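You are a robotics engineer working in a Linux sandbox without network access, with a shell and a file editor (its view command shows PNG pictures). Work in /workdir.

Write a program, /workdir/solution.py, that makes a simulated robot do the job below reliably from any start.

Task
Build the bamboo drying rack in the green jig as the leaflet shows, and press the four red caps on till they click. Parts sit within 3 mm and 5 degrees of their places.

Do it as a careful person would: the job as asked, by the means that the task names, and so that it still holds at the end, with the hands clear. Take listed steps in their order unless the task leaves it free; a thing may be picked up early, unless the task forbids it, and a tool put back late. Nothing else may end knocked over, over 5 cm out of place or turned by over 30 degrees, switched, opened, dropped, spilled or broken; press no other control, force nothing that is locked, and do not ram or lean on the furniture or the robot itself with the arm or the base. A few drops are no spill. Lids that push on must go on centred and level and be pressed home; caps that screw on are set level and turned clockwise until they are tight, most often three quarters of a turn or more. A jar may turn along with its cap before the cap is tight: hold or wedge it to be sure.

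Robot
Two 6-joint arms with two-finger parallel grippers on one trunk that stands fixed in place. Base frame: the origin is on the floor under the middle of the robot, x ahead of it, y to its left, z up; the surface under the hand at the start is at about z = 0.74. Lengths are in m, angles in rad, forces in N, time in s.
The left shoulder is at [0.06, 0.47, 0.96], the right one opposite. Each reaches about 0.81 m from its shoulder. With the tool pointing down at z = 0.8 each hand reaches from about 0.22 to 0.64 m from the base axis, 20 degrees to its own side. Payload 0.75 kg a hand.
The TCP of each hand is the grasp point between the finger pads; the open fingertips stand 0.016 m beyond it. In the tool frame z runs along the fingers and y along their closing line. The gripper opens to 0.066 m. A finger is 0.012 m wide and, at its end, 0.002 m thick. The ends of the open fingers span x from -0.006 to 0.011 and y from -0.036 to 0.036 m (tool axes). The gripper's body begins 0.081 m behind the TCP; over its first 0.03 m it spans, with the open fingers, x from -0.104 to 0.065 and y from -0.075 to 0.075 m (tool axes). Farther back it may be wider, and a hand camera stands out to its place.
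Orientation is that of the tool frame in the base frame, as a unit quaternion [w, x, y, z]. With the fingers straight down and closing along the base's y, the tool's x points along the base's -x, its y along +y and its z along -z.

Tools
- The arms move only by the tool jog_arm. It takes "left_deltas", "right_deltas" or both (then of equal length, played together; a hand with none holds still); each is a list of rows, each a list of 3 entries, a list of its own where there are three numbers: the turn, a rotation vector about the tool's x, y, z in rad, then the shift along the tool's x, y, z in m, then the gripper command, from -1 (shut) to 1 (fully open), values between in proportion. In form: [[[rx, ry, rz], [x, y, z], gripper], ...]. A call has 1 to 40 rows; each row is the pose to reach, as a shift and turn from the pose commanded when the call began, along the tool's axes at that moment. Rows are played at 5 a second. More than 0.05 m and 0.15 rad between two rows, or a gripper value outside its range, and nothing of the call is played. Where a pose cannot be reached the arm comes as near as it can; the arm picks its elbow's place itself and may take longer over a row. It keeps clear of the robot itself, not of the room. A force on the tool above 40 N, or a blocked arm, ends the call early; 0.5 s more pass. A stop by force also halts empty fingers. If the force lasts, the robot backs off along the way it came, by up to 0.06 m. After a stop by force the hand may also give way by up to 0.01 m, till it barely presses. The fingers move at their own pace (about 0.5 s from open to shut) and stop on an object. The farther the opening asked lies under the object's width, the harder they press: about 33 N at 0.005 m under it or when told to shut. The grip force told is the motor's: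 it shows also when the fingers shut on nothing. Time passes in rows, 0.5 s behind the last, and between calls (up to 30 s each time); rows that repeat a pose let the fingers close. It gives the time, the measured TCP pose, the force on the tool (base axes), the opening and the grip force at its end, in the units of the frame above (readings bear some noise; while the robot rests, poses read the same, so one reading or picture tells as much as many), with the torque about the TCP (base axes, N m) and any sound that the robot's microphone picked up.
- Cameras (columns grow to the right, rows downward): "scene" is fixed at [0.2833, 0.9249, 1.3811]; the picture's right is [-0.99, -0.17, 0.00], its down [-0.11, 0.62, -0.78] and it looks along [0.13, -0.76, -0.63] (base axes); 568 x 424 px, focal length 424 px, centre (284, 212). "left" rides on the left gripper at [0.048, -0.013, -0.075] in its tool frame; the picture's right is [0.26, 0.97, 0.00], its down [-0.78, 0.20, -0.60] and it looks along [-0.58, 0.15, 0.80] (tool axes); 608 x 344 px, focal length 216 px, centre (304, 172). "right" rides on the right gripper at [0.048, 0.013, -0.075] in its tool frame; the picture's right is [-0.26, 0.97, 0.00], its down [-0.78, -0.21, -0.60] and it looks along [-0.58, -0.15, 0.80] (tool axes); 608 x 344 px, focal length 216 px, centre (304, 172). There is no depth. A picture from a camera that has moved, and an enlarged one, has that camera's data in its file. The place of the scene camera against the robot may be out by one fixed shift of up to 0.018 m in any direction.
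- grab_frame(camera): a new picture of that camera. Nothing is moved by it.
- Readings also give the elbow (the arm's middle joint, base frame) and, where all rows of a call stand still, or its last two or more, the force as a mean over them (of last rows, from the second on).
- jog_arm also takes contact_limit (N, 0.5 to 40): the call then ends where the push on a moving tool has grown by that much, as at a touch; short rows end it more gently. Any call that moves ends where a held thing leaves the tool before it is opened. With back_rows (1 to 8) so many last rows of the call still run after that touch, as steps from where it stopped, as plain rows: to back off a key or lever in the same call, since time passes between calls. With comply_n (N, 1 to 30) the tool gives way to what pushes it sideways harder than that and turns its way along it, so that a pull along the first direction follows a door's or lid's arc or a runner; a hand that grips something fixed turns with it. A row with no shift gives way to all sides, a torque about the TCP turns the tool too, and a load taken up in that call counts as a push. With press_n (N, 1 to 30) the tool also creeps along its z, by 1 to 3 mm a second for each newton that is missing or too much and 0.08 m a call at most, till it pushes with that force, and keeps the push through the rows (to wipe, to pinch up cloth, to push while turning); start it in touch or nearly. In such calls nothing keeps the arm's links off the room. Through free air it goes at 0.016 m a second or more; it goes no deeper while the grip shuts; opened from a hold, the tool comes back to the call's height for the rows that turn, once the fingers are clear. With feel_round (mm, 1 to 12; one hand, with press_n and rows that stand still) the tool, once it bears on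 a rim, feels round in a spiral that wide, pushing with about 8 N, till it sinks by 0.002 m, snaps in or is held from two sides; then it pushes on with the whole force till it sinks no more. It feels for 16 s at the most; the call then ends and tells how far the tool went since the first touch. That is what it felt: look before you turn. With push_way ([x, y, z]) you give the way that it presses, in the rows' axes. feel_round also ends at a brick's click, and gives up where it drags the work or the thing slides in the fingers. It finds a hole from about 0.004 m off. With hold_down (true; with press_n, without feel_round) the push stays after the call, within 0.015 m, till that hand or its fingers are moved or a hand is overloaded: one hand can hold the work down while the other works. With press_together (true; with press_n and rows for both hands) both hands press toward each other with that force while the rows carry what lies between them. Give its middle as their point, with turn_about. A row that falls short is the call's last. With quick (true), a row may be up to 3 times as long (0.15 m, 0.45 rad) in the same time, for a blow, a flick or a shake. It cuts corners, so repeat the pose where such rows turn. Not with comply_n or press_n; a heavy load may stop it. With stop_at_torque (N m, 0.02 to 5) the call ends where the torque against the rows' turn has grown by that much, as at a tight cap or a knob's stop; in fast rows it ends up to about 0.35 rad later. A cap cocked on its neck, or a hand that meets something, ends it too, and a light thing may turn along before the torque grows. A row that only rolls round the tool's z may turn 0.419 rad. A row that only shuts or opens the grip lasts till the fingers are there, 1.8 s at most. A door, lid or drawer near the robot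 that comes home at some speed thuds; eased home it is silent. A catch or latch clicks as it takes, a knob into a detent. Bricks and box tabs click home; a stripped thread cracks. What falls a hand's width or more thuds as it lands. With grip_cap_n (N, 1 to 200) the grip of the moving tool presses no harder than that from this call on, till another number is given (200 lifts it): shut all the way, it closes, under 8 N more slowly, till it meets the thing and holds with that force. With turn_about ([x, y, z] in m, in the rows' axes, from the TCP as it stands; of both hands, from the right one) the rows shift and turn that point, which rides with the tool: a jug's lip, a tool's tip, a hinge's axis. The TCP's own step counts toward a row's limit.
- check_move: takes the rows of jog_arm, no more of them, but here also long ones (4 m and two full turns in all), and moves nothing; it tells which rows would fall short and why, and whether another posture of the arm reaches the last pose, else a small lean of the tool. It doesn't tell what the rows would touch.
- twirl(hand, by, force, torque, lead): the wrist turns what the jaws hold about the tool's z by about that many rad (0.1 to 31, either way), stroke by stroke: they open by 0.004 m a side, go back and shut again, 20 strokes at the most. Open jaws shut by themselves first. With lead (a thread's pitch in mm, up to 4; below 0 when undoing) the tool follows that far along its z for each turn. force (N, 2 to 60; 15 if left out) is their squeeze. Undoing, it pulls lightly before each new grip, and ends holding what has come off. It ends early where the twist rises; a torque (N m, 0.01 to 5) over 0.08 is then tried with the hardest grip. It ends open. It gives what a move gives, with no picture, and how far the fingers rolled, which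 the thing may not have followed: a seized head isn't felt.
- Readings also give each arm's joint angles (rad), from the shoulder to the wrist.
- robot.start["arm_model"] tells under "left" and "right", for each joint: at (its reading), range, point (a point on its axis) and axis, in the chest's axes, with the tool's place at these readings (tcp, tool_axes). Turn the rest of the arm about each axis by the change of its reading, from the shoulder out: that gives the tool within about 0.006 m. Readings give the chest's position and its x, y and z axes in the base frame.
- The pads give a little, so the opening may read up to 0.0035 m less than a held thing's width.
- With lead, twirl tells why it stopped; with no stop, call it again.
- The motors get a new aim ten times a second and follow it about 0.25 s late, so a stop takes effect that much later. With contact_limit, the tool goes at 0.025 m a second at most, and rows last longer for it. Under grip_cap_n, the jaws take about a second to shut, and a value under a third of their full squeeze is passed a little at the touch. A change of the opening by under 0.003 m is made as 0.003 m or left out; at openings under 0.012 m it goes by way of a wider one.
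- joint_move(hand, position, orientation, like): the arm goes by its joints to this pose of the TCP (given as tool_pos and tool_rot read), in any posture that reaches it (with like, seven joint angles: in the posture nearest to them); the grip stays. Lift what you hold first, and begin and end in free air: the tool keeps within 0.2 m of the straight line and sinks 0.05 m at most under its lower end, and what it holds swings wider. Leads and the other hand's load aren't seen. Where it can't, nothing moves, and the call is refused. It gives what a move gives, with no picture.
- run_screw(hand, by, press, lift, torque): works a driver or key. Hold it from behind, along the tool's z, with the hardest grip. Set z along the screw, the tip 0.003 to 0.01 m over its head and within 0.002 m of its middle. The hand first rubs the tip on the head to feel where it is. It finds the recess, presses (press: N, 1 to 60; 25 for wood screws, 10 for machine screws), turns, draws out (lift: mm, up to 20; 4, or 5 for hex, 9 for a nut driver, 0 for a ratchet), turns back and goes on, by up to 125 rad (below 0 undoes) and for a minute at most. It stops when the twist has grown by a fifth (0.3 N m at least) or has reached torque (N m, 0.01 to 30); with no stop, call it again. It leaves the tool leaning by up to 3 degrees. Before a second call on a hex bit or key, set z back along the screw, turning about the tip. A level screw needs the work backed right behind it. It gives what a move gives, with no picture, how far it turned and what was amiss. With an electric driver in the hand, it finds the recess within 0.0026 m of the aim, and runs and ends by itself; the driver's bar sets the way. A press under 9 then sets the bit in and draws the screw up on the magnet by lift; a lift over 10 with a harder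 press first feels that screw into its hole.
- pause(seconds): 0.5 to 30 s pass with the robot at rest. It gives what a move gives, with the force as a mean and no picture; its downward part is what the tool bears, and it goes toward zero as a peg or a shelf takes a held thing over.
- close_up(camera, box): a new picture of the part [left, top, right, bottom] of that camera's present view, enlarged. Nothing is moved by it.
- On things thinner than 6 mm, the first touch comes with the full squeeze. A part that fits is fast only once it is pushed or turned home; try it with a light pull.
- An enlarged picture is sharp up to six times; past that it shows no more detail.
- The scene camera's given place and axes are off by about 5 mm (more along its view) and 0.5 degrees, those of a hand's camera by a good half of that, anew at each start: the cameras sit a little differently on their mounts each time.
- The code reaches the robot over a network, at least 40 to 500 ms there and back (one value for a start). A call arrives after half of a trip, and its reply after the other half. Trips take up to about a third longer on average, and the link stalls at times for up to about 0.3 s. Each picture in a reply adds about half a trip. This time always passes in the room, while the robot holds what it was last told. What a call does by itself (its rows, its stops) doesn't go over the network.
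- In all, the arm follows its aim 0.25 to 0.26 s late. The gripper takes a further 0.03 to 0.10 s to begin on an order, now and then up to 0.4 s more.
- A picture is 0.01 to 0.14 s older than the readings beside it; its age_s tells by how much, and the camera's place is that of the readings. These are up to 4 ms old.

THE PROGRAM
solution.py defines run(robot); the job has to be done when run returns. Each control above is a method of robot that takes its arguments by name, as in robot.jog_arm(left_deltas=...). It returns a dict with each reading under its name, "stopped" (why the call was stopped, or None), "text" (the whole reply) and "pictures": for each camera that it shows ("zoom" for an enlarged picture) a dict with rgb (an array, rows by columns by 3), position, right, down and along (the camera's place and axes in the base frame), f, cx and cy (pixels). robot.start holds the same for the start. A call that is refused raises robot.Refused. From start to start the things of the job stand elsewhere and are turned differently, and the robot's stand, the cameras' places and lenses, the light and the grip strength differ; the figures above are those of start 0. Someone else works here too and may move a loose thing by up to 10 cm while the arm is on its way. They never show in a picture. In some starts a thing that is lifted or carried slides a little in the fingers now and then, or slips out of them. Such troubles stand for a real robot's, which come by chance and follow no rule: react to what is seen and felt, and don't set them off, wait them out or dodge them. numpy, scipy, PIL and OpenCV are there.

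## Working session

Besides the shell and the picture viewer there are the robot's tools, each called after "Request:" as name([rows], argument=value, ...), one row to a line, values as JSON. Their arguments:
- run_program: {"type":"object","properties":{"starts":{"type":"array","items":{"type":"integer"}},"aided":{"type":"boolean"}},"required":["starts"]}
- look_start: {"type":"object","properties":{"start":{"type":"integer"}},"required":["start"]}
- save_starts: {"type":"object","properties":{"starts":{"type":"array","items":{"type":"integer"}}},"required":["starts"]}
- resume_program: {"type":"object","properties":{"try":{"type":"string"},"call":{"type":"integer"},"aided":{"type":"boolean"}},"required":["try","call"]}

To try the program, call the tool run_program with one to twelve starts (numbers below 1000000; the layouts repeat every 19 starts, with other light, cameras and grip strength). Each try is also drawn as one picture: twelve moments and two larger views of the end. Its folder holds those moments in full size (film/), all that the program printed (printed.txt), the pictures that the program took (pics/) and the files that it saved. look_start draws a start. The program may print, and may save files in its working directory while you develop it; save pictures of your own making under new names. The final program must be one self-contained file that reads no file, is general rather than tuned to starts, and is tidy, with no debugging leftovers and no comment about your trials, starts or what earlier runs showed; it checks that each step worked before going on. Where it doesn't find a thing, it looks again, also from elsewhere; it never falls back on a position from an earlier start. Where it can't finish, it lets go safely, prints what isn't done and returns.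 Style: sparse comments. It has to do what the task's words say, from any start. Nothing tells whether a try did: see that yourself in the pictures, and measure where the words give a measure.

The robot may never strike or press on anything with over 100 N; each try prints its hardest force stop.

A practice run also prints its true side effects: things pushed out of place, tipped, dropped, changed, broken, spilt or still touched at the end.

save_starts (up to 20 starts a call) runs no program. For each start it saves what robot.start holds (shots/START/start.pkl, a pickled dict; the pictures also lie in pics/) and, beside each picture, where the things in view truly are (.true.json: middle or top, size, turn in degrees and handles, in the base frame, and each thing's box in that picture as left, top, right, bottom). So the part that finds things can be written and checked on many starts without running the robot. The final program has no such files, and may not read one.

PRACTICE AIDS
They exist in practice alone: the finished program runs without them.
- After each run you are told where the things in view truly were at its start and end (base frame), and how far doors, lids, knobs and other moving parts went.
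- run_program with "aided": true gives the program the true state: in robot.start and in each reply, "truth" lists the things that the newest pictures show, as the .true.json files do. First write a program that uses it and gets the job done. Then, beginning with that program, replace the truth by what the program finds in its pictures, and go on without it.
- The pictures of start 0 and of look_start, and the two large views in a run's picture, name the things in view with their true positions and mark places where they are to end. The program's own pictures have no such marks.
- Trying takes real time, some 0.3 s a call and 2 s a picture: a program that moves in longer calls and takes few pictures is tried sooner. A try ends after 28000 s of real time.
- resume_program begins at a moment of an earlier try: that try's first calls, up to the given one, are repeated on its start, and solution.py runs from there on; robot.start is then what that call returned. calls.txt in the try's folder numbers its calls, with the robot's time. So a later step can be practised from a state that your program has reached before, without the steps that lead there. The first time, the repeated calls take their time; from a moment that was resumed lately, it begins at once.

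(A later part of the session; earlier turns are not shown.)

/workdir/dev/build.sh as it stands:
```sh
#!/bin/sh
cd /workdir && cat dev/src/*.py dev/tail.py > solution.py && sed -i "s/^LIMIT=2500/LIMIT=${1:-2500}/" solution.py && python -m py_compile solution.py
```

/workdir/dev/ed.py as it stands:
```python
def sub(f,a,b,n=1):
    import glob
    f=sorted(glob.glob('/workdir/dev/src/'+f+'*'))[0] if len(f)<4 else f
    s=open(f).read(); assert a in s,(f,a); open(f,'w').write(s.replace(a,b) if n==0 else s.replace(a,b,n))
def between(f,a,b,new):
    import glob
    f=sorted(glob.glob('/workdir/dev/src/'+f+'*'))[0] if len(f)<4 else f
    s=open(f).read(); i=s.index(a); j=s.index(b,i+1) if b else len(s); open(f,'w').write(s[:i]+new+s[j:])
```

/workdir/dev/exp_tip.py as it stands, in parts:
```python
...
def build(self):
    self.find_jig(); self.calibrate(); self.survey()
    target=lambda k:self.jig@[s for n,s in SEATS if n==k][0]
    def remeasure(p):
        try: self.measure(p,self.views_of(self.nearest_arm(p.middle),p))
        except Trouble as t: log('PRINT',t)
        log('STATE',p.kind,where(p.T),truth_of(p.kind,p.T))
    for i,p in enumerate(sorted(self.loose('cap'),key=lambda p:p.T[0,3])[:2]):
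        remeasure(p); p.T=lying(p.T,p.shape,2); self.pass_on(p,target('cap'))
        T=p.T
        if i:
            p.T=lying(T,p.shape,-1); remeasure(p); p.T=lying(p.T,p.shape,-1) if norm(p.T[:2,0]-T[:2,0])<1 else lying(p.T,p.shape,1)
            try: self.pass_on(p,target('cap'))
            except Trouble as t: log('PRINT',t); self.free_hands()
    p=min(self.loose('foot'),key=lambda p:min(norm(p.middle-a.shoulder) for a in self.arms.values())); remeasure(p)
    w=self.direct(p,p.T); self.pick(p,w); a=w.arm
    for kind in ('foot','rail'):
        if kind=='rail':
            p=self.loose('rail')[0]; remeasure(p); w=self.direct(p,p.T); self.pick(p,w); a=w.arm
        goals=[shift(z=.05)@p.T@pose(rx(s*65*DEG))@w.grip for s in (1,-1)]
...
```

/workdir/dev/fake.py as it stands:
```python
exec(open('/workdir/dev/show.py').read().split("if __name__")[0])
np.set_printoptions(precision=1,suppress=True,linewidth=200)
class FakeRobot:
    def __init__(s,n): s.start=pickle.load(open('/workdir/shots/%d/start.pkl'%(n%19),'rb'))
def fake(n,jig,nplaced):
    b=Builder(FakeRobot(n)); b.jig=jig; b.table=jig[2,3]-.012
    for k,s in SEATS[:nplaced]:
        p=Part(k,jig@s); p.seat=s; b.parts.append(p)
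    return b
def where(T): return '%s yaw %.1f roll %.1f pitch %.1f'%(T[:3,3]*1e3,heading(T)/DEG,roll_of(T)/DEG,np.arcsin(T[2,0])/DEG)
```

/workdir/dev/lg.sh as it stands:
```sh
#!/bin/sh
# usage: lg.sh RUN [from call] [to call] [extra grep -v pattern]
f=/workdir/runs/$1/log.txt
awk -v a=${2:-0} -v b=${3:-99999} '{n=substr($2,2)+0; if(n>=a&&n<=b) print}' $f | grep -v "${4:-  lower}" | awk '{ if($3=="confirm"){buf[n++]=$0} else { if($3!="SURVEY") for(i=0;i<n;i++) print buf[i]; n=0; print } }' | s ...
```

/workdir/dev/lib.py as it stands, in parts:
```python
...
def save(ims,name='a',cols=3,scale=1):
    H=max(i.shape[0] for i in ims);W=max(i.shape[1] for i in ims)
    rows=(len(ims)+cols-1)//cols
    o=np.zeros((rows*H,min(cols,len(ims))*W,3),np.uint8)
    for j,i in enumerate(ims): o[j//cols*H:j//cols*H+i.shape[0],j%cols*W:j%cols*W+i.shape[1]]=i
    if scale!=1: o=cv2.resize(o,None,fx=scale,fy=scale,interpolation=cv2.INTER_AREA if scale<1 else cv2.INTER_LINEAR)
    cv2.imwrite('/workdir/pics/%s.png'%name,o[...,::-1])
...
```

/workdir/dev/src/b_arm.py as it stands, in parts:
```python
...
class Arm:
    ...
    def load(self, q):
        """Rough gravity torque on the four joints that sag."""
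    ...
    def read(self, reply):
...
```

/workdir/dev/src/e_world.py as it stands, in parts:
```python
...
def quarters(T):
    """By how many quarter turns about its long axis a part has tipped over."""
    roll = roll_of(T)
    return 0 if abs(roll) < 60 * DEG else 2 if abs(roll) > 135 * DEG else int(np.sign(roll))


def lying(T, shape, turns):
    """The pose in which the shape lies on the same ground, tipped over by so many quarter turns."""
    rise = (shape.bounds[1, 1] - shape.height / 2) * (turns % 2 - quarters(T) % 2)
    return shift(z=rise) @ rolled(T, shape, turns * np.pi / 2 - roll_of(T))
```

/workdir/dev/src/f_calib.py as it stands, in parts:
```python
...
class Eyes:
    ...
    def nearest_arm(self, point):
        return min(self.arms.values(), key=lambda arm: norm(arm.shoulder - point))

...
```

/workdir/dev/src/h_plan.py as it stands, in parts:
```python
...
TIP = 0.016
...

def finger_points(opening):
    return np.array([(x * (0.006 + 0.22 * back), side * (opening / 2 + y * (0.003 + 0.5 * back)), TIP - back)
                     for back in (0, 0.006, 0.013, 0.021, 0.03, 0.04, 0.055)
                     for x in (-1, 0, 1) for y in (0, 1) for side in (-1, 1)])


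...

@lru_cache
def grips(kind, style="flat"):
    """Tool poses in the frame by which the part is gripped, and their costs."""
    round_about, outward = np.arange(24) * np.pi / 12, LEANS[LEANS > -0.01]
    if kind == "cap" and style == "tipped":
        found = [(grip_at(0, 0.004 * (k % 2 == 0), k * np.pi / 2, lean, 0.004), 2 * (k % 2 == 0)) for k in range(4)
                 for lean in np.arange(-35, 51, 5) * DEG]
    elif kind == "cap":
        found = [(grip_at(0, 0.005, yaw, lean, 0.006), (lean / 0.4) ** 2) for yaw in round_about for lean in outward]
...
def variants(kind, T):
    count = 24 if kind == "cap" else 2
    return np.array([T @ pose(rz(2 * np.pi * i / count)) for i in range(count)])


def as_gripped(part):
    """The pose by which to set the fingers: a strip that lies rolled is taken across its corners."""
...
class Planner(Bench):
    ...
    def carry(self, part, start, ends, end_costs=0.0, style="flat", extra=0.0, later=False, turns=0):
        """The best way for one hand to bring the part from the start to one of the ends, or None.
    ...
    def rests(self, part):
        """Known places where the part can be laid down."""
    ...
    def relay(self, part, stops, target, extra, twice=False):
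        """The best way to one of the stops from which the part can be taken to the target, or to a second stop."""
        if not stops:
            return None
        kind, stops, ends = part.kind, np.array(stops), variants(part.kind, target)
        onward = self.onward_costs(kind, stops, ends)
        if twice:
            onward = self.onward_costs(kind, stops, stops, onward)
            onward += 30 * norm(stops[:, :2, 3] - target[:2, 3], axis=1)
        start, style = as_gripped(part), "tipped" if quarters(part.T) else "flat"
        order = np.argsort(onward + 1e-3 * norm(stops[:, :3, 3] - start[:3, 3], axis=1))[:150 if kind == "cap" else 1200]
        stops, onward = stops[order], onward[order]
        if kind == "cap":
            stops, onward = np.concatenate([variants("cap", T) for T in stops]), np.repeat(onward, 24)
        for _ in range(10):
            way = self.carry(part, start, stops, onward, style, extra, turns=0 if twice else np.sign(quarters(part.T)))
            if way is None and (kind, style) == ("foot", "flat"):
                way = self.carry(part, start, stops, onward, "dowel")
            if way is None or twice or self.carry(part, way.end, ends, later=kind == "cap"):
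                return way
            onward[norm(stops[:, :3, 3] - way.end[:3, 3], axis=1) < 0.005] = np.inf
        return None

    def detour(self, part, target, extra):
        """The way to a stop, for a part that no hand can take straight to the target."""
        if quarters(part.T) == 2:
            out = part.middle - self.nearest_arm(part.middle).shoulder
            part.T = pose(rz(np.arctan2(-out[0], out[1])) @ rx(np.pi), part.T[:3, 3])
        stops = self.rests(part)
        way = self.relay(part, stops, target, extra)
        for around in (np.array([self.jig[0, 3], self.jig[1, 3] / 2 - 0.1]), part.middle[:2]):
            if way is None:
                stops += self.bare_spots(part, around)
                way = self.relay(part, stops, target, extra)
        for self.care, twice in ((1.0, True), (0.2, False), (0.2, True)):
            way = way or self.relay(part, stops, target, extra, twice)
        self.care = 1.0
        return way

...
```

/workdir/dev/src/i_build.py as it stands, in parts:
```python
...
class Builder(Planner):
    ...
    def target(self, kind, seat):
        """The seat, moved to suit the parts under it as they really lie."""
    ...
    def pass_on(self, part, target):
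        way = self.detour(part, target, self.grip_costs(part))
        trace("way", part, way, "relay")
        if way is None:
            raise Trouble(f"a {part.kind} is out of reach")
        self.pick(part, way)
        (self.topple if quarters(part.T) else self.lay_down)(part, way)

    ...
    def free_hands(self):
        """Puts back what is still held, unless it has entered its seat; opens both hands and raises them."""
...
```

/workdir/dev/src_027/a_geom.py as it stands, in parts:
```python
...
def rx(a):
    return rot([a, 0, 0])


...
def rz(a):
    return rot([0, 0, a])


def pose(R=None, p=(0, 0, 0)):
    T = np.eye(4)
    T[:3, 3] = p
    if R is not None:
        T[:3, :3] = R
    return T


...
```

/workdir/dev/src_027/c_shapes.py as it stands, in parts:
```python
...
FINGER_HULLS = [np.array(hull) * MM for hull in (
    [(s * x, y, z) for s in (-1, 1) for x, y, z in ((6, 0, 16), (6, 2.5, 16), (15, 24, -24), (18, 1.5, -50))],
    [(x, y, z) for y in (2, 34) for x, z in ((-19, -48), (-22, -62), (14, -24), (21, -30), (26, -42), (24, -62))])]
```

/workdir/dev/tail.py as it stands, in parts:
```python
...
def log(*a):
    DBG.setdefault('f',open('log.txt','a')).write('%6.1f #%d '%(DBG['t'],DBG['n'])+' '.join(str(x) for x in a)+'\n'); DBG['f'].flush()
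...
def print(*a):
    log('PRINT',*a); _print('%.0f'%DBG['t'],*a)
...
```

```bash
cd /workdir; ls runs | tail -8; dev/lg.sh 030_start0 110 140 XXX | grep -v "hollow" | cut -c1-160 | tail -40
```

```text
028_start27
028_start29
028_start33
028_start34
029_start0
029_start9
030_start0
030_start9
#110 lower [-0.5 -0.6 -5. ] [-0.4, 0.02, 0.22] lag 4.3 free 3.6 F [-2.1 -3.1 3.3]
#111 lower [-0.6 -0.2 -3.5] [-0.27, -0.01, 0.16] lag 4.4 free 3.6 F [-2.1 -3.2 2.5]
#112 lower [-0.3 0.7 -1.4] [0.26, -0.06, -0.13] lag 3.7 free 3.6 F [-4.4 -8.1 4.3]
#112 lower [-0.3 0.7 -3.4] [0.0, 0.0, 0.0] lag 3.7 free 6.8 F [-4.4 -8.1 4.3]
#113 lower [-0.4 0.5 -3.3] [0.0, 0.0, 0.0] lag 6.7 free 6.8 F [-5.8 -9. 7.3]
#123 confirm cap fit 82 [588.9 -102.9 738.8] yaw 7.3 roll -0.0 pitch 0.0 share 0.98 shown 1.00 colour 0.95
#123 STATE cap [588.9 -102.9 738.8] yaw 7.3 roll -0.0 pitch 0.0 ([0.589, -0.096, 0.749], -69.0, 0)
#127 WAY relay cap [588.9 -102.9 756.8] yaw -55.3 roll 180.0 pitch 0.0 right cost 2.7 lean 35 at [-0. -6.9 16.5] open 0.044 -> [373.8 -129.4 739.1] yaw 15.0 rol
#129 pregrasp fit 83 [-0.5 1.3 0.1] mm [0.1 -0. 0. ] deg share 0.89 shown 0.00 colour 0.96
#129 lower [-3.2 -1.1 -44.6] [-0.16, 0.08, 0.33] lag 5.6 free 2.7 F [-0.2 -1.3 1.8]
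#130 lower [-1.6 -1.1 -39. ] [-0.32, 0.4, -0.1] lag 6.0 free 2.7 F [1.2 2. 2.8]
#131 lower [-1.3 0.4 -33.2] [-0.0, 0.19, 0.09] lag 6.2 free 2.8 F [1.8 1.3 2.8]
#132 lower [-0.2 0.4 -25.9] [0.03, -0.17, 0.2] lag 4.9 free 2.8 F [-1.5 -0.9 2.6]
#133 lower [-0.1 -0.6 -21.4] [-0.05, 0.09, -0.32] lag 6.3 free 2.8 F [0.6 0.3 1.8]
#134 lower [-0. -0.5 -15.4] [-0.14, 0.12, -0.28] lag 6.4 free 2.8 F [0.9 0.3 2.3]
#135 lower [-0.1 1.1 -10.9] [0.07, -0.03, 0.5] lag 7.0 free 2.8 F [0.5 -0.8 4.3]
#136 lower [-0.1 0.7 -10.2] [-0.62, -0.37, 0.51] lag 10.0 free 3.5 F [-6.5 -5.4 9.3]
#136 PRINT Stopped: the fingers did not get round a cap. Not done: foot, foot, rail, rail, slat, slat, slat, slat, slat, cover, cover, cap, cap, cap, cap.
```

```bash
cd /workdir; ls runs/030_start0/pics | tail -5; python dev/show.py 030_start0 83 82 2>&1 | tail -2
```

```text
151_zoom.png
153_zoom.json
153_zoom.png
155_right.json
155_right.png
```

View /workdir/pics/a.png

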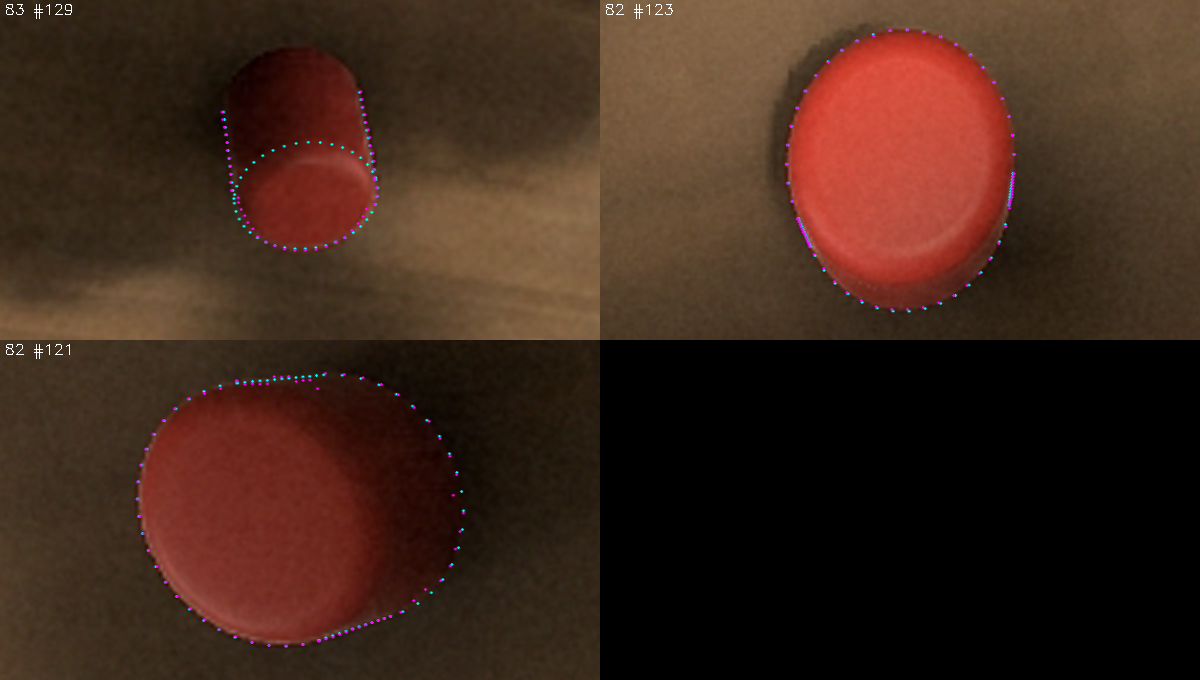

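```bash
cd /workdir; ls runs/030_start0/ runs/030_start0/film; sed -n 125,140p runs/030_start0/calls.txt | cut -c1-150; python - <<'E'
import pickle,numpy as np
d=pickle.load(open('runs/030_start0/dbg.pkl','rb'))
np.set_printoptions(precision=3,suppress=True)
for j in d['joints']:
    if 133<=j[0]<=137: print(j[0],j[1],j[3],j[8][:3,3],j[8][:3,2],j[8][:3,0])
k=max(n for n in d['truths'] if n<=136)
for t in d['truths'][k]: print(t)
E
```

```text
runs/030_start0/:
calls.txt
dbg.pkl
film
film.png
log.txt
pics
printed.txt
solution.py

runs/030_start0/film:
00_0s.png
01_13s.png
02_25s.png
03_43s.png
04_61s.png
05_72s.png
06_90s.png
07_102s.png
08_131s.png
09_154s.png
10_173s.png
11_202s.png
125 184.3 s close_up
126 186.0 s jog_arm
127 186.1 s close_up
128 189.3 s jog_arm
129 189.4 s grab_frame
130 190.3 s jog_arm
131 191.1 s jog_arm
132 191.9 s jog_arm
133 192.7 s jog_arm
134 193.6 s jog_arm
135 194.4 s jog_arm
136 195.2 s jog_arm
137 197.4 s jog_arm
138 202.2 s jog_arm
133 right [ 0.618  0.873  1.259  0.012  0.388 -0.032] [ 0.582 -0.107  0.782] [ 0.471  0.33  -0.818] [-0.67  -0.47  -0.575]
134 right [ 0.618  0.884  1.259  0.014  0.375 -0.033] [ 0.582 -0.107  0.776] [ 0.471  0.331 -0.817] [-0.67  -0.469 -0.576]
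135 right [ 0.618  0.892  1.259 -0.012  0.372  0.002] [ 0.582 -0.108  0.771] [ 0.474  0.322 -0.82 ] [-0.677 -0.462 -0.573]
136 right [ 0.615  0.894  1.26   0.023  0.368 -0.026] [ 0.582 -0.108  0.771] [ 0.469  0.332 -0.819] [-0.681 -0.455 -0.574]
137 right [ 0.617  0.758  1.246  0.021  0.562 -0.038] [ 0.575 -0.11   0.84 ] [ 0.437  0.313 -0.843] [-0.691 -0.483 -0.538]
('dowelled foot', [0.515, 0.218, 0.767], 1.0, 0)
('notched rail', [0.383, 0.369, 0.748], -5.0, 0)
('green cover strip', [0.389, 0.441, 0.744], 4.0, 0)
('dowelled foot', [0.513, -0.012, 0.767], 2.0, 0)
('notched rail', [0.581, 0.332, 0.748], -97.0, 0)
('green cover strip', [0.388, 0.553, 0.756], -5.0, 0)
('bamboo slat', [0.373, -0.027, 0.756], 3.0, 0)
('bamboo slat', [0.378, -0.089, 0.756], -2.0, 0)
('bamboo slat', [0.359, -0.16, 0.756], 3.0, 0)
('bamboo slat', [0.367, -0.209, 0.756], 1.0, 0)
('bamboo slat', [0.355, -0.275, 0.756], -5.0, 0)
('dowel cap', [0.587, 0.136, 0.749], 10.0, 0)
('dowel cap', [0.326, -0.126, 0.749], 16.0, 87)
('dowel cap', [0.589, -0.096, 0.749], -69.0, 0)
('dowel cap', [0.606, -0.239, 0.749], -107.0, 0)
('rack leaflet', [0.752, 0.218, 0.873], -95.0, 0)
```

```bash
cd /workdir; python - <<'E'
from PIL import Image
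a=Image.open('runs/030_start0/pics/155_right.png').convert('RGB'); b=Image.open('runs/030_start0/film/11_202s.png').convert('RGB')
print(a.size,b.size)
im=Image.new('RGB',(a.width+b.width,max(a.height,b.height))); im.paste(a,(0,0)); im.paste(b,(a.width,0)); im.save('pics/a.png')
E
```

```text
(608, 344) (640, 400)
```

View /workdir/pics/a.png

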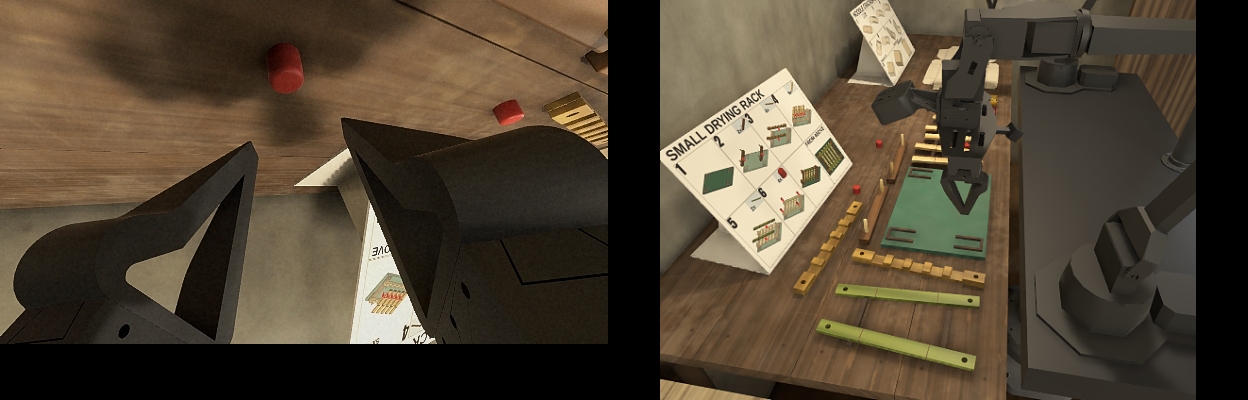

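```bash
cd /workdir; cat runs/030_start0/printed.txt | tail -5 | cut -c1-300; python - <<'E'
import pickle,numpy as np
d=pickle.load(open('runs/030_start0/dbg.pkl','rb'))
np.set_printoptions(precision=3,suppress=True)
for j in d['joints']:
    if 128<=j[0]<=137: print(j[0],j[1],(j[2]-j[3]),j[3],j[6])
E
grep adjust runs/030_start0/log.txt | tail -1
```

```text
195 Stopped: the fingers did not get round a cap. Not done: foot, foot, rail, rail, slat, slat, slat, slat, slat, cover, cover, cap, cap, cap, cap.
cpu 22
128 right [-0.     0.005  0.01   0.005 -0.013 -0.01 ] [ 0.617  0.837  1.243  0.001  0.44  -0.012] 0.0437
130 right [ 0.     0.006  0.006 -0.001 -0.002 -0.002] [ 0.617  0.841  1.258  0.009  0.414 -0.026] 0.0437
131 right [ 0.001  0.006  0.007  0.006 -0.004 -0.008] [ 0.617  0.851  1.258 -0.     0.41  -0.016] 0.0437
132 right [ 0.002  0.004  0.01   0.001 -0.009 -0.006] [ 0.618  0.864  1.258  0.003  0.403 -0.015] 0.0437
133 right [ 0.002  0.006  0.009 -0.007 -0.008  0.008] [ 0.618  0.873  1.259  0.012  0.388 -0.032] 0.0437
134 right [ 0.002  0.007  0.008 -0.014 -0.005  0.016] [ 0.618  0.884  1.259  0.014  0.375 -0.033] 0.0437
135 right [ 0.001  0.009  0.005  0.006 -0.008 -0.011] [ 0.618  0.892  1.259 -0.012  0.372  0.002] 0.0437
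136 right [ 0.005  0.016  0.002 -0.02  -0.01   0.004] [ 0.615  0.894  1.26   0.023  0.368 -0.026] 0.0437
137 right [ 0.002 -0.029 -0.005 -0.019 -0.002  0.017] [ 0.617  0.758  1.246  0.021  0.562 -0.038] 0.0437
  79.5 #53 adjust 24 cost 102 [363.8 161.3 751.1] yaw -0.6 roll 0.0 pitch 0.0 [ 0.9  0.3 -0.2 -0.7 -1.6  2.4] [-0.6  0.1  0.3 -0.3  0.1  1.2]
```

```bash
cd /workdir; cat > solution.py <<'E'
def run(robot):
    r=robot.grab_frame(camera="right"); robot.grab_frame(camera="scene")
    robot.close_up(camera="scene",box=[200,40,420,200])
    print(robot.start["text"][:900])
E
```

```text
(no output)
```

Request:
resume_program(try="030_start0", call=136)

```text
start 0: the program ran to its end; ended at 196 s after 3 calls; force stops 0; side effects: sr foot1 is still touched; picture: runs/031_start0/film.png
truly, at the start (base frame, m): dowelled foot middle [0.515, 0.218, 0.767], turned 1.0 degrees; notched rail middle [0.383, 0.369, 0.748], turned -5.0 degrees; green cover strip middle [0.389, 0.441, 0.744], turned 4.0 degrees; dowelled foot middle [0.513, -0.012, 0.767], turned 2.0 degrees; notched rail middle [0.581, 0.332, 0.748], turned -97.0 degrees; green cover strip middle [0.388, 0.553, 0.756], turned -5.0 degrees; bamboo slat middle [0.373, -0.027, 0.756], turned 3.0 degrees; bamboo slat middle [0.378, -0.089, 0.756], turned -2.0 degrees; bamboo slat middle [0.359, -0.16, 0.756], turned 3.0 degrees; bamboo slat middle [0.367, -0.209, 0.756], turned 1.0 degrees; bamboo slat middle [0.355, -0.275, 0.756], turned -5.0 degrees; dowel cap middle [0.587, 0.136, 0.749], turned 10.0 degrees; dowel cap middle [0.504, -0.227, 0.749], turned -56.0 degrees; dowel cap middle [0.589, -0.096, 0.749], turned -69.0 degrees; dowel cap middle [0.606, -0.239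, 0.749], turned -107.0 degrees; red cracker pack middle [0.31, -0.375, 0.75], turned -2.0 degrees
truly, at the end (base frame, m): dowelled foot middle [0.515, 0.218, 0.767], turned 1.0 degrees; notched rail middle [0.383, 0.369, 0.748], turned -5.0 degrees; green cover strip middle [0.389, 0.441, 0.744], turned 4.0 degrees; dowelled foot middle [0.513, -0.012, 0.767], turned 2.0 degrees; notched rail middle [0.581, 0.332, 0.748], turned -97.0 degrees; green cover strip middle [0.388, 0.553, 0.756], turned -5.0 degrees; bamboo slat middle [0.373, -0.027, 0.756], turned 3.0 degrees; bamboo slat middle [0.378, -0.089, 0.756], turned -2.0 degrees; bamboo slat middle [0.359, -0.16, 0.756], turned 3.0 degrees; bamboo slat middle [0.367, -0.209, 0.756], turned 1.0 degrees; bamboo slat middle [0.355, -0.275, 0.756], turned -5.0 degrees; dowel cap middle [0.587, 0.136, 0.749], turned 10.0 degrees; dowel cap middle [0.326, -0.126, 0.749], turned 16.0 degrees; dowel cap middle [0.589, -0.096, 0.749], turned -69.0 degrees; rack leaflet middle [0.752, 0.218, 0.873], turned -95.0 degrees; red cracker pack middle [0.31, -0.375, 0.75], turned -2.0 degrees
t: 195.2
left_tool_pos: [0.2928, 0.4906, 1.0563]
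left_tool_rot: [-0.014, 0.015, 1.0, -0.017]
left_wrist_force: [0.2, -0.3, -0.1]
left_wrist_torque: [0.01, -0.01, -0.02]
left_finger_gap: 0.066
left_grasp_force: 0.0
left_joint angles: [-0.112, -0.393, 0.0, 1.977, 0.028, 1.59, -0.141]
left_elbow: [0.0009, 0.4629, 1.2603]
right_tool_pos: [0.5802, -0.1006, 0.7742]
right_tool_rot: [0.29, -0.291, 0.907, 0.096]
right_wrist_force: [-6.9, -5.4, 8.2]
right_wrist_torque: [-0.05, 0.56, 0.07]
right_finger_gap: 0.0437
right_grasp_force: 0.1
right_joint angles: [0.616, 0.894, 0.0, 1.26, 0.023, 0.367, -0.026]
right_elbow: [0.2809, -0.3139, 1.102]
right joints allow a turn about the tool's z of: [2.967, -2.967]
chest position: [-0.0002, 0.0001, 0.9601]
chest axes: [[1.0, 0.0, 0.0001], [0.0, 1.0, 0.0], [-0.0001, 0.0, 1.0]]
```

```bash
cd /workdir; ls runs/031_start0/pics; python - <<'E'
from PIL import Image
import glob
f=sorted(glob.glob('runs/031_start0/pics/*.png'))[-3:]
ims=[Image.open(x).convert('RGB') for x in f]
im=Image.new('RGB',(1200,430+350)); im.paste(ims[0],(0,430)); im.paste(ims[1],(0,0)); im.paste(ims[2].resize((600,430)),(590,0)); im.save('pics/a.png')
E
```

```text
165_right.json
165_right.png
166_scene.json
166_scene.png
167_zoom.json
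167_zoom.png
```

View /workdir/pics/a.png

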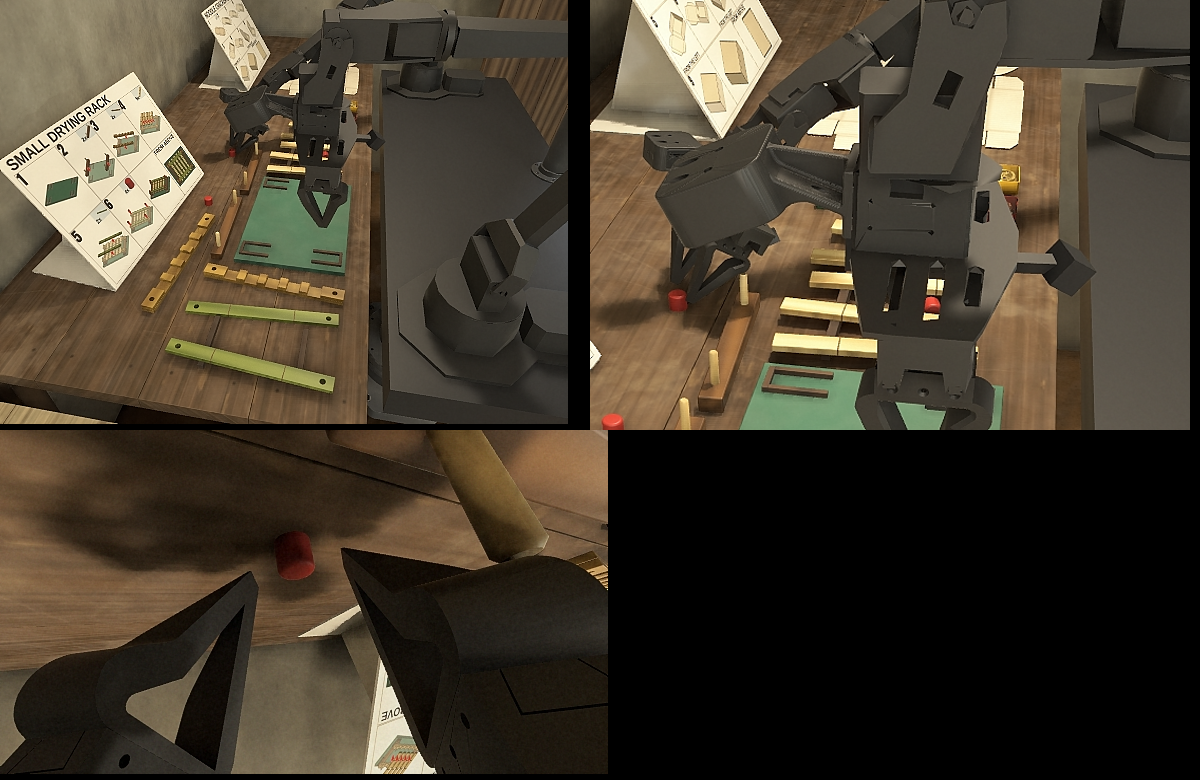

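```bash
cd /workdir; cat dev/ed.py; python - <<'E'
exec(open('dev/ed.py').read())
sub('h_','''def finger_points(opening):
    return np.array([(x * (0.006 + 0.22 * back), side * (opening / 2 + y * (0.003 + 0.5 * back)), TIP - back)
                     for back in (0, 0.006, 0.013, 0.021, 0.03, 0.04, 0.055)
                     for x in (-1, 0, 1) for y in (0, 1) for side in (-1, 1)])
''','''@lru_cache
def finger_points(opening):
    blade = [(x * (0.006 + 0.22 * back), y * (0.003 + 0.5 * back), TIP - back)
             for back in (0, 0.006, 0.013, 0.021, 0.03, 0.04, 0.055) for x in (-1, 0, 1) for y in (0, 1)]
    knuckle = [(a + 2 * b) / 3 for a in FINGER_HULLS[1] for b in FINGER_HULLS[1]]
    finger = np.vstack([blade, knuckle]) + [0, opening / 2, 0]
    return np.vstack([finger, finger * [1, -1, 1]])
''')
sub('h_','''        if quarters(part.T) == 2:
            out = part.middle - self.nearest_arm(part.middle).shoulder
            part.T = pose(rz(np.arctan2(-out[0], out[1])) @ rx(np.pi), part.T[:3, 3])
        stops = self.rests(part)
''','''        stops = self.rests(part)
''')
sub('h_','''        for _ in range(10):
            way = self.carry(part, start, stops, onward, style, extra, turns=0 if twice else np.sign(quarters(part.T)))
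''','''        for _ in range(10):
            way = self.carry(part, start, stops, onward, style, extra, turns=0 if twice else np.sign(quarters(part.T)))
''')
E
grep -n "quarters(part.T) == 2\|quarters(part.T) % 2" dev/src/*
```

```text
def sub(f,a,b,n=1):
    import glob
    f=sorted(glob.glob('/workdir/dev/src/'+f+'*'))[0] if len(f)<4 else f
    s=open(f).read(); assert a in s,(f,a); open(f,'w').write(s.replace(a,b) if n==0 else s.replace(a,b,n))
def between(f,a,b,new):
    import glob
    f=sorted(glob.glob('/workdir/dev/src/'+f+'*'))[0] if len(f)<4 else f
    s=open(f).read(); i=s.index(a); j=s.index(b,i+1) if b else len(s); open(f,'w').write(s[:i]+new+s[j:])
dev/src/g_bench.py:111:        if part.kind == "cap" and quarters(part.T) % 2 == 0:
dev/src/h_plan.py:74:    high, wide = sides if quarters(part.T) % 2 else sides[::-1]
dev/src/h_plan.py:77:        angle = (62 if quarters(part.T) == 2 else 51) * DEG
```

```bash
cd /workdir; python - <<'E'
exec(open('dev/ed.py').read())
between('h_','''        start, style = as_gripped(part), "tipped"''','''    def detour(''','''        style, turns = "tipped" if quarters(part.T) else "flat", 0 if twice else np.sign(quarters(part.T))
        order = np.argsort(onward + 1e-3 * norm(stops[:, :3, 3] - part.middle, axis=1))[:150 if kind == "cap" else 1200]
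        stops, onward = stops[order], onward[order]
        if kind == "cap":
            stops, onward = np.concatenate([variants("cap", T) for T in stops]), np.repeat(onward, 24)
        for _ in range(10):
            way = self.carry(part, as_gripped(part), stops, onward, style, extra, turns=turns)
            if way is None and (kind, style) == ("foot", "flat"):
                way = self.carry(part, as_gripped(part), stops, onward, "dowel")
            if way is None and quarters(part.T) == 2:
                part.T = part.T @ pose(rz(np.pi / 5))
            elif way is None or twice or self.carry(part, way.end, ends, later=kind == "cap"):
                return way
            else:
                onward[norm(stops[:, :3, 3] - way.end[:3, 3], axis=1) < 0.005] = np.inf
        return None

''')
s=open('dev/exp_tip.py').read()
s=s.replace("""        remeasure(p); p.T=lying(p.T,p.shape,2); self.pass_on(p,target('cap'))
""","""        remeasure(p); p.T=lying(p.T,p.shape,2)
        try: self.pass_on(p,target('cap'))
        except Trouble as t: log('PRINT',t); self.free_hands(); continue
""")
open('dev/exp_tip.py','w').write(s)
E
dev/build.sh; cat dev/t_plan.py | head -50; time python dev/t_plan.py 0 0 1 2 3 4 5 6 7 8 9 2>&1 | tail -30
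```

```text
exec(open('/workdir/dev/fake.py').read())
import json,time
def layout(n):
    th={}
    for f in glob.glob('/workdir/shots/%d/pics/*.true.json'%n):
        for t in json.load(open(f))['things']: th[(t['name'],tuple(t['centre']))]=t
    cr=[k[1] for k in th if k[0].startswith('red cracker')]
    c=np.array(cr[0][:2] if cr else (.36,-.425))
    return pose(None,np.r_[c+[.05,.54],.752]),[truth_pose(t) for t in th.values() if t['name'] in KIND],c
def run_layout(n,rng=None):
    jig,parts,cr=layout(n); b=fake(n,jig,0)
    b.parts=[Part(k,T) for k,T in parts]
    b.bearers=[p.T for p in b.loose('slat') if p.T[2,3]>b.table+.008]
    clutter=[p.T for p in b.parts if p.kind in THIN and p.T[2,3]>b.table+.004]
    class C:
        def __init__(s,corner,size,z,cell): s.c=RealChart(corner,size,z,cell); s.corner,s.cell=s.c.corner,cell
        def add(s,v): pass
        def evidence(s,*m):
            P=s.c.points; e=np.ones(P.shape[:2],np.float32)
            for T in clutter:
                L=np.abs(apply(inv(T),P)); e[(np.abs(L[...,0]-.065)<.012)&(L[...,1]<.022)]=-1
            e[(np.abs(P[...,0]-cr[0])<.1)&(P[...,1]<cr[1]+.04)]=-1
            return e
    globals()['Chart']=C; b.look_down=lambda *a,**k:None
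    out=[]
    for part in b.loose('cap'):
        if not b.carry(part,part.T,variants('cap',part.T),later=True):
            way=b.detour(part,jig@SEATS[-1][1],0.0)
            out.append('fetch(%.2f,%.2f)'%tuple(part.T[:2,3])+('FAIL' if way is None else '%s%.0f'%(way.arm.hand[0],np.arccos(-way.grip[2,2])/DEG)))
            if way: part.T=way.end
    for kind,seat in SEATS:
        if not b.loose(kind): continue
        target=b.target(kind,seat); s=kind[:2]+':'
        for hop in range(4):
            way,part=b.choose(kind,target)
            if rng is not None and hop==0:
                for _ in range(20):
                    a=rng.uniform(0,6.3); T=shift(*rng.uniform(.03,.1)*np.array([np.cos(a),np.sin(a)]))@part.T; T[2,3]=b.table
                    if b.vacant(part,T,.01) and min(norm(T[:2,3]-r.shoulder[:2]) for r in b.arms.values())<.72: part.T=T; break
                way=b.direct(part,target)
            direct=way is not None
            way=way or b.detour(part,target,0.0)
            if way is None: s+='FAIL(%.2f,%.2f,%.0f)'%(*part.T[:2,3],heading(part.T)/DEG); part.T=target; break
            lean=np.arccos(-way.grip[2,2])/DEG
            s+=way.arm.hand[0]+('%.0f'%lean if lean>22 else '')+('d' if kind=='foot' and abs(way.grip[0,3])>.06 else '')+('!%.0f'%way.cost if way.cost>8 else '')
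            part.T=way.end
            if direct: break
        else: s+='LOOP'; part.T=target
        part.seat=seat
        if len(s)>4 and (kind!='slat' or s not in('sl:rl',)) and s!='ca:rl': out.append(s)
0 fo:l30l sl:l30 sl:r25 ca:r25l ca:r25 [3s]
1 fo:r30 fo:l30dl sl:r30l sl:r30l sl:r25l sl:r45!8 ca:r25l ca:r25 [5s]
2 fo:r45dl sl:r25l sl:r25l sl:r25l ca:l25 ca:l30 ca:r40 ca:r25 [1s]
3 fo:l25 fo:r40dl sl:r30l sl:r30l sl:r25l sl:r35 ca:r25 [4s]
4 ca:l50 ca:r40 [1s]
5 fo:r30 fo:ldl sl:r30l sl:r30l sl:r35 ca:l35 ca:r25 ca:r35 [9s]
6 sl:l25 sl:r25 ca:l30 ca:r45l ca:r25 ca:r35 [2s]
7 fo:l25dl fo:r35dl sl:r30l sl:r30l sl:r25l sl:r35 ca:r40l ca:r25 [4s]
8 fo:l35l ca:l30 [3s]
9 fo:l30 fo:r35dl sl:l35 sl:r30l sl:r25l sl:r35 ca:r25 [5s]
real	0m38.337s
user	0m35.355s
sys	0m2.774s
```

```bash
cd /workdir; python dev/t_plan.py 0 10 11 12 13 14 15 16 17 18 2>&1 | tail -30; cat dev/exp_tip.py >> solution.py
```

```text
10 fo:r40l sl:l25 sl:rl25 sl:rl30 sl:rl30 sl:r40 ca:r30l ca:r30 [3s]
11 fo:l25 sl:r30l sl:r25l sl:r25l sl:r35 ca:r30l ca:r25 [7s]
12 fo:l25 sl:l35 sl:r30l sl:r30l sl:r35 ca:r35l ca:r25 [4s]
13 fo:l30dl fo:r25dl sl:r40 ca:r35l ca:r30 [7s]
14 fetch(0.55,0.02)l30 fo:l25 fo:r35l sl:r30l sl:r30l sl:r30l sl:r35 ca:r25 ca:r40 [6s]
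15 fo:l35dl sl:l25 ca:l25 ca:l45 ca:r40 [1s]
16 fo:r35l sl:l25 sl:r25 ca:r40l ca:r25 ca:r25 [4s]
17 fo:l35l sl:rl25 ca:r35l [6s]
18 fetch(0.65,0.09)l35 fo:r35dl fo:l30dl sl:l25 sl:rl30 sl:rl30 sl:rl40 sl:rl40 ca:r40l ca:r40 [7s]
```

Request:
run_program(starts=[0,9], aided=true)

```text
start 0: the program ran to its end; ended at 278 s after 203 calls; force stops 0; side effects: sr foot0 is still touched; picture: runs/032_start0/film.png
truly, at the start (base frame, m): dowelled foot middle [0.515, 0.218, 0.767], turned 1.0 degrees; notched rail middle [0.383, 0.369, 0.748], turned -5.0 degrees; green cover strip middle [0.389, 0.441, 0.744], turned 4.0 degrees; dowelled foot middle [0.513, -0.012, 0.767], turned 2.0 degrees; notched rail middle [0.581, 0.332, 0.748], turned -97.0 degrees; green cover strip middle [0.388, 0.553, 0.756], turned -5.0 degrees; bamboo slat middle [0.373, -0.027, 0.756], turned 3.0 degrees; bamboo slat middle [0.378, -0.089, 0.756], turned -2.0 degrees; bamboo slat middle [0.359, -0.16, 0.756], turned 3.0 degrees; bamboo slat middle [0.367, -0.209, 0.756], turned 1.0 degrees; bamboo slat middle [0.355, -0.275, 0.756], turned -5.0 degrees; dowel cap middle [0.587, 0.136, 0.749], turned 10.0 degrees; dowel cap middle [0.504, -0.227, 0.749], turned -56.0 degrees; dowel cap middle [0.589, -0.096, 0.749], turned -69.0 degrees; dowel cap middle [0.606, -0.239, 0.749], turned -107.0 degrees; red cracker pack middle [0.31, -0.375, 0.75], turned -2.0 degrees
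truly, at the end (base frame, m): dowelled foot middle [0.511, 0.22, 0.859], turned 2.0 degrees; notched rail middle [0.383, 0.369, 0.748], turned -5.0 degrees; green cover strip middle [0.389, 0.441, 0.744], turned 4.0 degrees; dowelled foot middle [0.513, -0.012, 0.767], turned 2.0 degrees; notched rail middle [0.581, 0.332, 0.748], turned -97.0 degrees; green cover strip middle [0.388, 0.553, 0.756], turned -5.0 degrees; bamboo slat middle [0.373, -0.027, 0.756], turned 3.0 degrees; bamboo slat middle [0.378, -0.089, 0.756], turned -2.0 degrees; bamboo slat middle [0.357, -0.162, 0.756], turned 3.0 degrees; bamboo slat middle [0.367, -0.209, 0.756], turned 1.0 degrees; bamboo slat middle [0.355, -0.275, 0.756], turned -5.0 degrees; dowel cap middle [0.587, 0.136, 0.749], turned 10.0 degrees; dowel cap middle [0.322, -0.135, 0.749], turned 10.0 degrees; dowel cap middle [0.365, -0.131, 0.749], turned -51.0 degrees; dowel cap middle [0.606, -0.239, 0.749], turned -107.0 degrees; rack leaflet middle [0.752, 0.218, 0.873], turned -95.0 degrees
Traceback (most recent call last):
  File "solution.py", line 2177, in run
    try: _run(Counting(robot))
         ~~~~^^^^^^^^^^^^^^^^^
  File "solution.py", line 2101, in run
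    builder.build()
    ~~~~~~~~~~~~~^^
  File "solution.py", line 2209, in build
    goal=[g for g in goals if a.posture(g) is not None][0]
         ~~~~~~~~~~~~~~~~~~~~~~~~~~~~~~~~~~~~~~~~~~~~~~^^^
IndexError: list index out of range

cpu 22

start 9: the program ran to its end; ended at 372 s after 246 calls; force stops 0; side effects: sr foot0 is still touched; picture: runs/032_start9/film.png
truly, at the start (base frame, m): dowelled foot middle [0.618, 0.14, 0.767], turned 21.0 degrees; notched rail middle [0.494, 0.33, 0.748], turned -1.0 degrees; green cover strip middle [0.435, 0.437, 0.756], turned 0.0 degrees; dowelled foot middle [0.618, -0.098, 0.767], turned 18.0 degrees; notched rail middle [0.453, 0.39, 0.748], turned 3.0 degrees; green cover strip middle [0.436, 0.485, 0.756], turned 4.0 degrees; bamboo slat middle [0.385, -0.09, 0.756], turned -1.0 degrees; bamboo slat middle [0.408, -0.146, 0.756], turned 1.0 degrees; bamboo slat middle [0.408, -0.201, 0.756], turned 1.0 degrees; bamboo slat middle [0.403, -0.254, 0.756], turned 4.0 degrees; bamboo slat middle [0.463, -0.307, 0.756], turned 4.0 degrees; dowel cap middle [0.666, -0.322, 0.749], turned -45.0 degrees; dowel cap middle [0.543, 0.113, 0.749], turned 81.0 degrees; dowel cap middle [0.544, -0.225, 0.749], turned 40.0 degrees; dowel cap middle [0.626, -0.261, 0.749], turned 19.0 degrees; red cracker pack middle [0.36, -0.425, 0.75], turned -2.0 degrees
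truly, at the end (base frame, m): dowelled foot middle [0.614, 0.141, 0.851], turned 21.0 degrees; green cover strip middle [0.435, 0.437, 0.756], turned 0.0 degrees; dowelled foot middle [0.618, -0.098, 0.767], turned 18.0 degrees; notched rail middle [0.453, 0.39, 0.748], turned 3.0 degrees; green cover strip middle [0.436, 0.485, 0.756], turned 4.0 degrees; bamboo slat middle [0.385, -0.09, 0.756], turned -1.0 degrees; bamboo slat middle [0.408, -0.146, 0.756], turned 1.0 degrees; bamboo slat middle [0.408, -0.201, 0.756], turned 1.0 degrees; bamboo slat middle [0.403, -0.254, 0.756], turned 4.0 degrees; bamboo slat middle [0.463, -0.307, 0.756], turned 4.0 degrees; dowel cap middle [0.666, -0.322, 0.749], turned -45.0 degrees; dowel cap middle [0.568, 0.153, 0.749], turned -123.0 degrees; dowel cap middle [0.569, 0.052, 0.749], turned -10.0 degrees; dowel cap middle [0.626, -0.261, 0.749], turned 19.0 degrees; rack leaflet middle [0.795, 0.015, 0.873], turned -87.0 degrees; yellow cracker pack middle [0.36, -0.515, 0.75], turned 2.0 degrees
Traceback (most recent call last):
  File "solution.py", line 2177, in run
    try: _run(Counting(robot))
         ~~~~^^^^^^^^^^^^^^^^^
  File "solution.py", line 2101, in run
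    builder.build()
    ~~~~~~~~~~~~~^^
  File "solution.py", line 2209, in build
    goal=[g for g in goals if a.posture(g) is not None][0]
         ~~~~~~~~~~~~~~~~~~~~~~~~~~~~~~~~~~~~~~~~~~~~~~^^^
IndexError: list index out of range

cpu 37
```

```bash
cd /workdir; for r in 032_start0 032_start9; do echo == $r; dev/lg.sh $r 75 300 | grep -v "OFF\|pregrasp\|picked" | cut -c1-175; done
```

```text
== 032_start0
#78 confirm cap fit 77 [502.1 -232. 738.3] yaw 8.1 roll -0.0 pitch 0.0 share 0.97 shown 1.00 colour 0.94
#78 hollow 230 229
#78 hollow 95 97
#78 STATE cap [502.1 -232. 738.3] yaw 8.1 roll -0.0 pitch 0.0 ([0.504, -0.227, 0.749], -56.0, 0)
#82 WAY relay cap [502.1 -232. 756.3] yaw 8.1 roll 180.0 pitch 0.0 right cost 2.2 lean 25 at [-0. -5.1 17. ] open 0.044 -> [323.9 -129.5 738.9] yaw 15.0 roll 0.0 pitch 0.
#123 confirm cap fit 79 [589.2 -103.3 738.3] yaw -7.0 roll -0.0 pitch 0.0 share 0.99 shown 1.00 colour 0.95
#123 hollow 209 209
#123 hollow 115 115
#123 STATE cap [589.2 -103.3 738.3] yaw -7.0 roll -0.0 pitch 0.0 ([0.589, -0.096, 0.749], -69.0, 0)
#127 WAY relay cap [589.2 -103.3 756.3] yaw -7.0 roll 180.0 pitch 0.0 right cost 3.1 lean 50 at [-0. -9.2 14.9] open 0.044 -> [373.9 -129.5 738.9] yaw -45.0 roll 0.0 pitc
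#165 confirm cap fit 81 [360.7 -139.9 751.6] yaw -44.0 roll -90.0 pitch 0.0 share 0.83 shown 1.00 colour 0.93
#165 hollow 48 50
#165 STATE cap [360.7 -139.9 751.6] yaw -44.0 roll -90.0 pitch 0.0 ([0.365, -0.131, 0.749], -51.0, 87)
#173 WAY relay cap [360.7 -139.9 751.6] yaw -44.0 roll -90.0 pitch 0.0 right cost 32.9 lean 10 at [2.1 -0. 20.8] open 0.033 -> [503.9 -143.4 738.9] yaw -150.0 roll 0.0 pi
#183 PRINT the fingers did not get round a cap
#189 confirm foot fit 88 [520. 212.7 737.9] yaw -89.3 roll 0.4 pitch -0.0 share 0.71 shown 0.93 colour 0.60
#189 STATE foot [520. 212.7 737.9] yaw -89.3 roll 0.4 pitch -0.0 ([0.515, 0.218, 0.767], 1.0, 0)
== 032_start9
#77 confirm foot fit 49 [620.1 142.5 738.7] yaw -68.9 roll 5.3 pitch -0.0 share 0.86 shown 0.93 colour 0.98
#77 confirm foot fit 56 [621.4 -96.4 738.5] yaw -72.2 roll 3.9 pitch 0.2 share 0.83 shown 0.97 colour 0.95
#77 confirm rail fit 60 [493.8 332.2 739.3] yaw -0.5 roll -0.2 pitch 0.0 share 0.91 shown 0.80 colour 0.90
#77 confirm rail fit 63 [454.1 392.1 739.3] yaw 2.8 roll -0.3 pitch -0.1 share 0.83 shown 1.00 colour 0.79
#77 confirm slat fit 68 [405.8 -252.4 749.7] yaw 3.7 roll -0.1 pitch -0.0 share 0.97 shown 1.00 colour 0.98
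#77 confirm slat fit 69 [411. -199.6 749.5] yaw 1.2 roll 0.0 pitch 0.0 share 0.99 shown 1.00 colour 0.91
#77 confirm slat fit 70 [411.2 -143.9 750.6] yaw 0.5 roll 0.2 pitch 0.0 share 1.00 shown 1.00 colour 0.91
#77 confirm slat fit 71 [387.8 -88.1 750.1] yaw -0.7 roll 0.2 pitch -0.0 share 1.00 shown 1.00 colour 0.80
#77 confirm slat fit 74 [467.1 -305.9 750.8] yaw 3.9 roll 0.3 pitch 5.1 share 0.98 shown 1.00 colour 0.73
#77 confirm cover fit 75 [435.2 438.9 750.1] yaw 0.1 roll -0.1 pitch -0.1 share 0.98 shown 1.00 colour 0.99
#77 confirm cover fit 76 [436.3 487.3 750. ] yaw 3.7 roll -0.1 pitch -0.1 share 0.98 shown 1.00 colour 0.99
#77 confirm cap fit 77 [543.6 114.7 739.8] yaw 26.4 roll -0.0 pitch 0.0 share 0.97 shown 1.00 colour 0.96
#77 hollow 209 206
#77 hollow 213 211
#77 hollow 239 237
#77 confirm cap fit 78 [629.9 -259.1 739.6] yaw -1.0 roll -0.0 pitch 0.0 share 0.98 shown 1.00 colour 0.96
#77 hollow 232 230
#77 hollow 208 204
#77 confirm cap fit 79 [669.5 -320.5 739.7] yaw 0.9 roll 0.0 pitch 0.0 share 0.96 shown 1.00 colour 0.96
#77 hollow 193 192
#77 hollow 203 199
#77 confirm cap fit 80 [547.7 -222.8 739.5] yaw -2.0 roll -0.0 pitch 0.0 share 0.97 shown 1.00 colour 0.95
#77 hollow 108 108
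#77 hollow 239 238
#77 hollow 226 218
#77 SURVEY {'foot': 2, 'rail': 2, 'slat': 5, 'cover': 2, 'cap': 4}
#82 confirm cap fit 81 [543.6 114.9 740. ] yaw 33.3 roll -0.0 pitch 0.0 share 1.00 shown 1.00 colour 0.98
#82 hollow 226 224
#82 hollow 154 154
#82 STATE cap [543.6 114.9 740. ] yaw 33.3 roll -0.0 pitch 0.0 ([0.543, 0.113, 0.749], 81.0, 0)
#92 WAY relay cap [543.6 114.9 758. ] yaw -74.7 roll -180.0 pitch -0.0 left cost 1.3 lean 35 at [-0. -6.9 16.5] open 0.044 -> [563.6 154.9 739.5] yaw 60.0 roll 0.0 pitch 
#132 confirm cap fit 83 [547.4 -223.5 741.3] yaw -32.7 roll 0.0 pitch 0.0 share 1.00 shown 1.00 colour 0.93
#132 hollow 128 126
#132 hollow 232 231
#132 STATE cap [547.4 -223.5 741.3] yaw -32.7 roll 0.0 pitch 0.0 ([0.544, -0.225, 0.749], 40.0, 0)
#140 WAY relay cap [547.4 -223.5 759.3] yaw -32.7 roll 180.0 pitch 0.0 right cost 14.0 lean 25 at [-0. -5.1 17. ] open 0.044 -> [520.2 -61.7 739.5] yaw -45.0 roll 0.0 pit
#181 confirm cap fit 86 [526.3 -57.7 740.3] yaw -96.5 roll -0.0 pitch -0.0 share 1.00 shown 1.00 colour 0.95
#181 hollow 126 128
#181 hollow 145 144
#181 STATE cap [526.3 -57.7 740.3] yaw -96.5 roll -0.0 pitch -0.0 ([0.524, -0.059, 0.749], 29.0, 0)
#189 WAY relay cap [517.4 -56.7 749.8] yaw -96.5 roll -90.0 pitch -0.0 right cost 13.1 lean 45 at [8.5 -0. 19.6] open 0.044 -> [566.3 52.3 739.5] yaw -135.0 roll 0.0 pitc
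#229 confirm foot fit 88 [619.2 141.8 739.9] yaw -68.9 roll 0.6 pitch 0.0 share 0.67 shown 0.95 colour 0.93
#229 STATE foot [619.2 141.8 739.9] yaw -68.9 roll 0.6 pitch 0.0 ([0.618, 0.14, 0.767], 21.0, 0)
```

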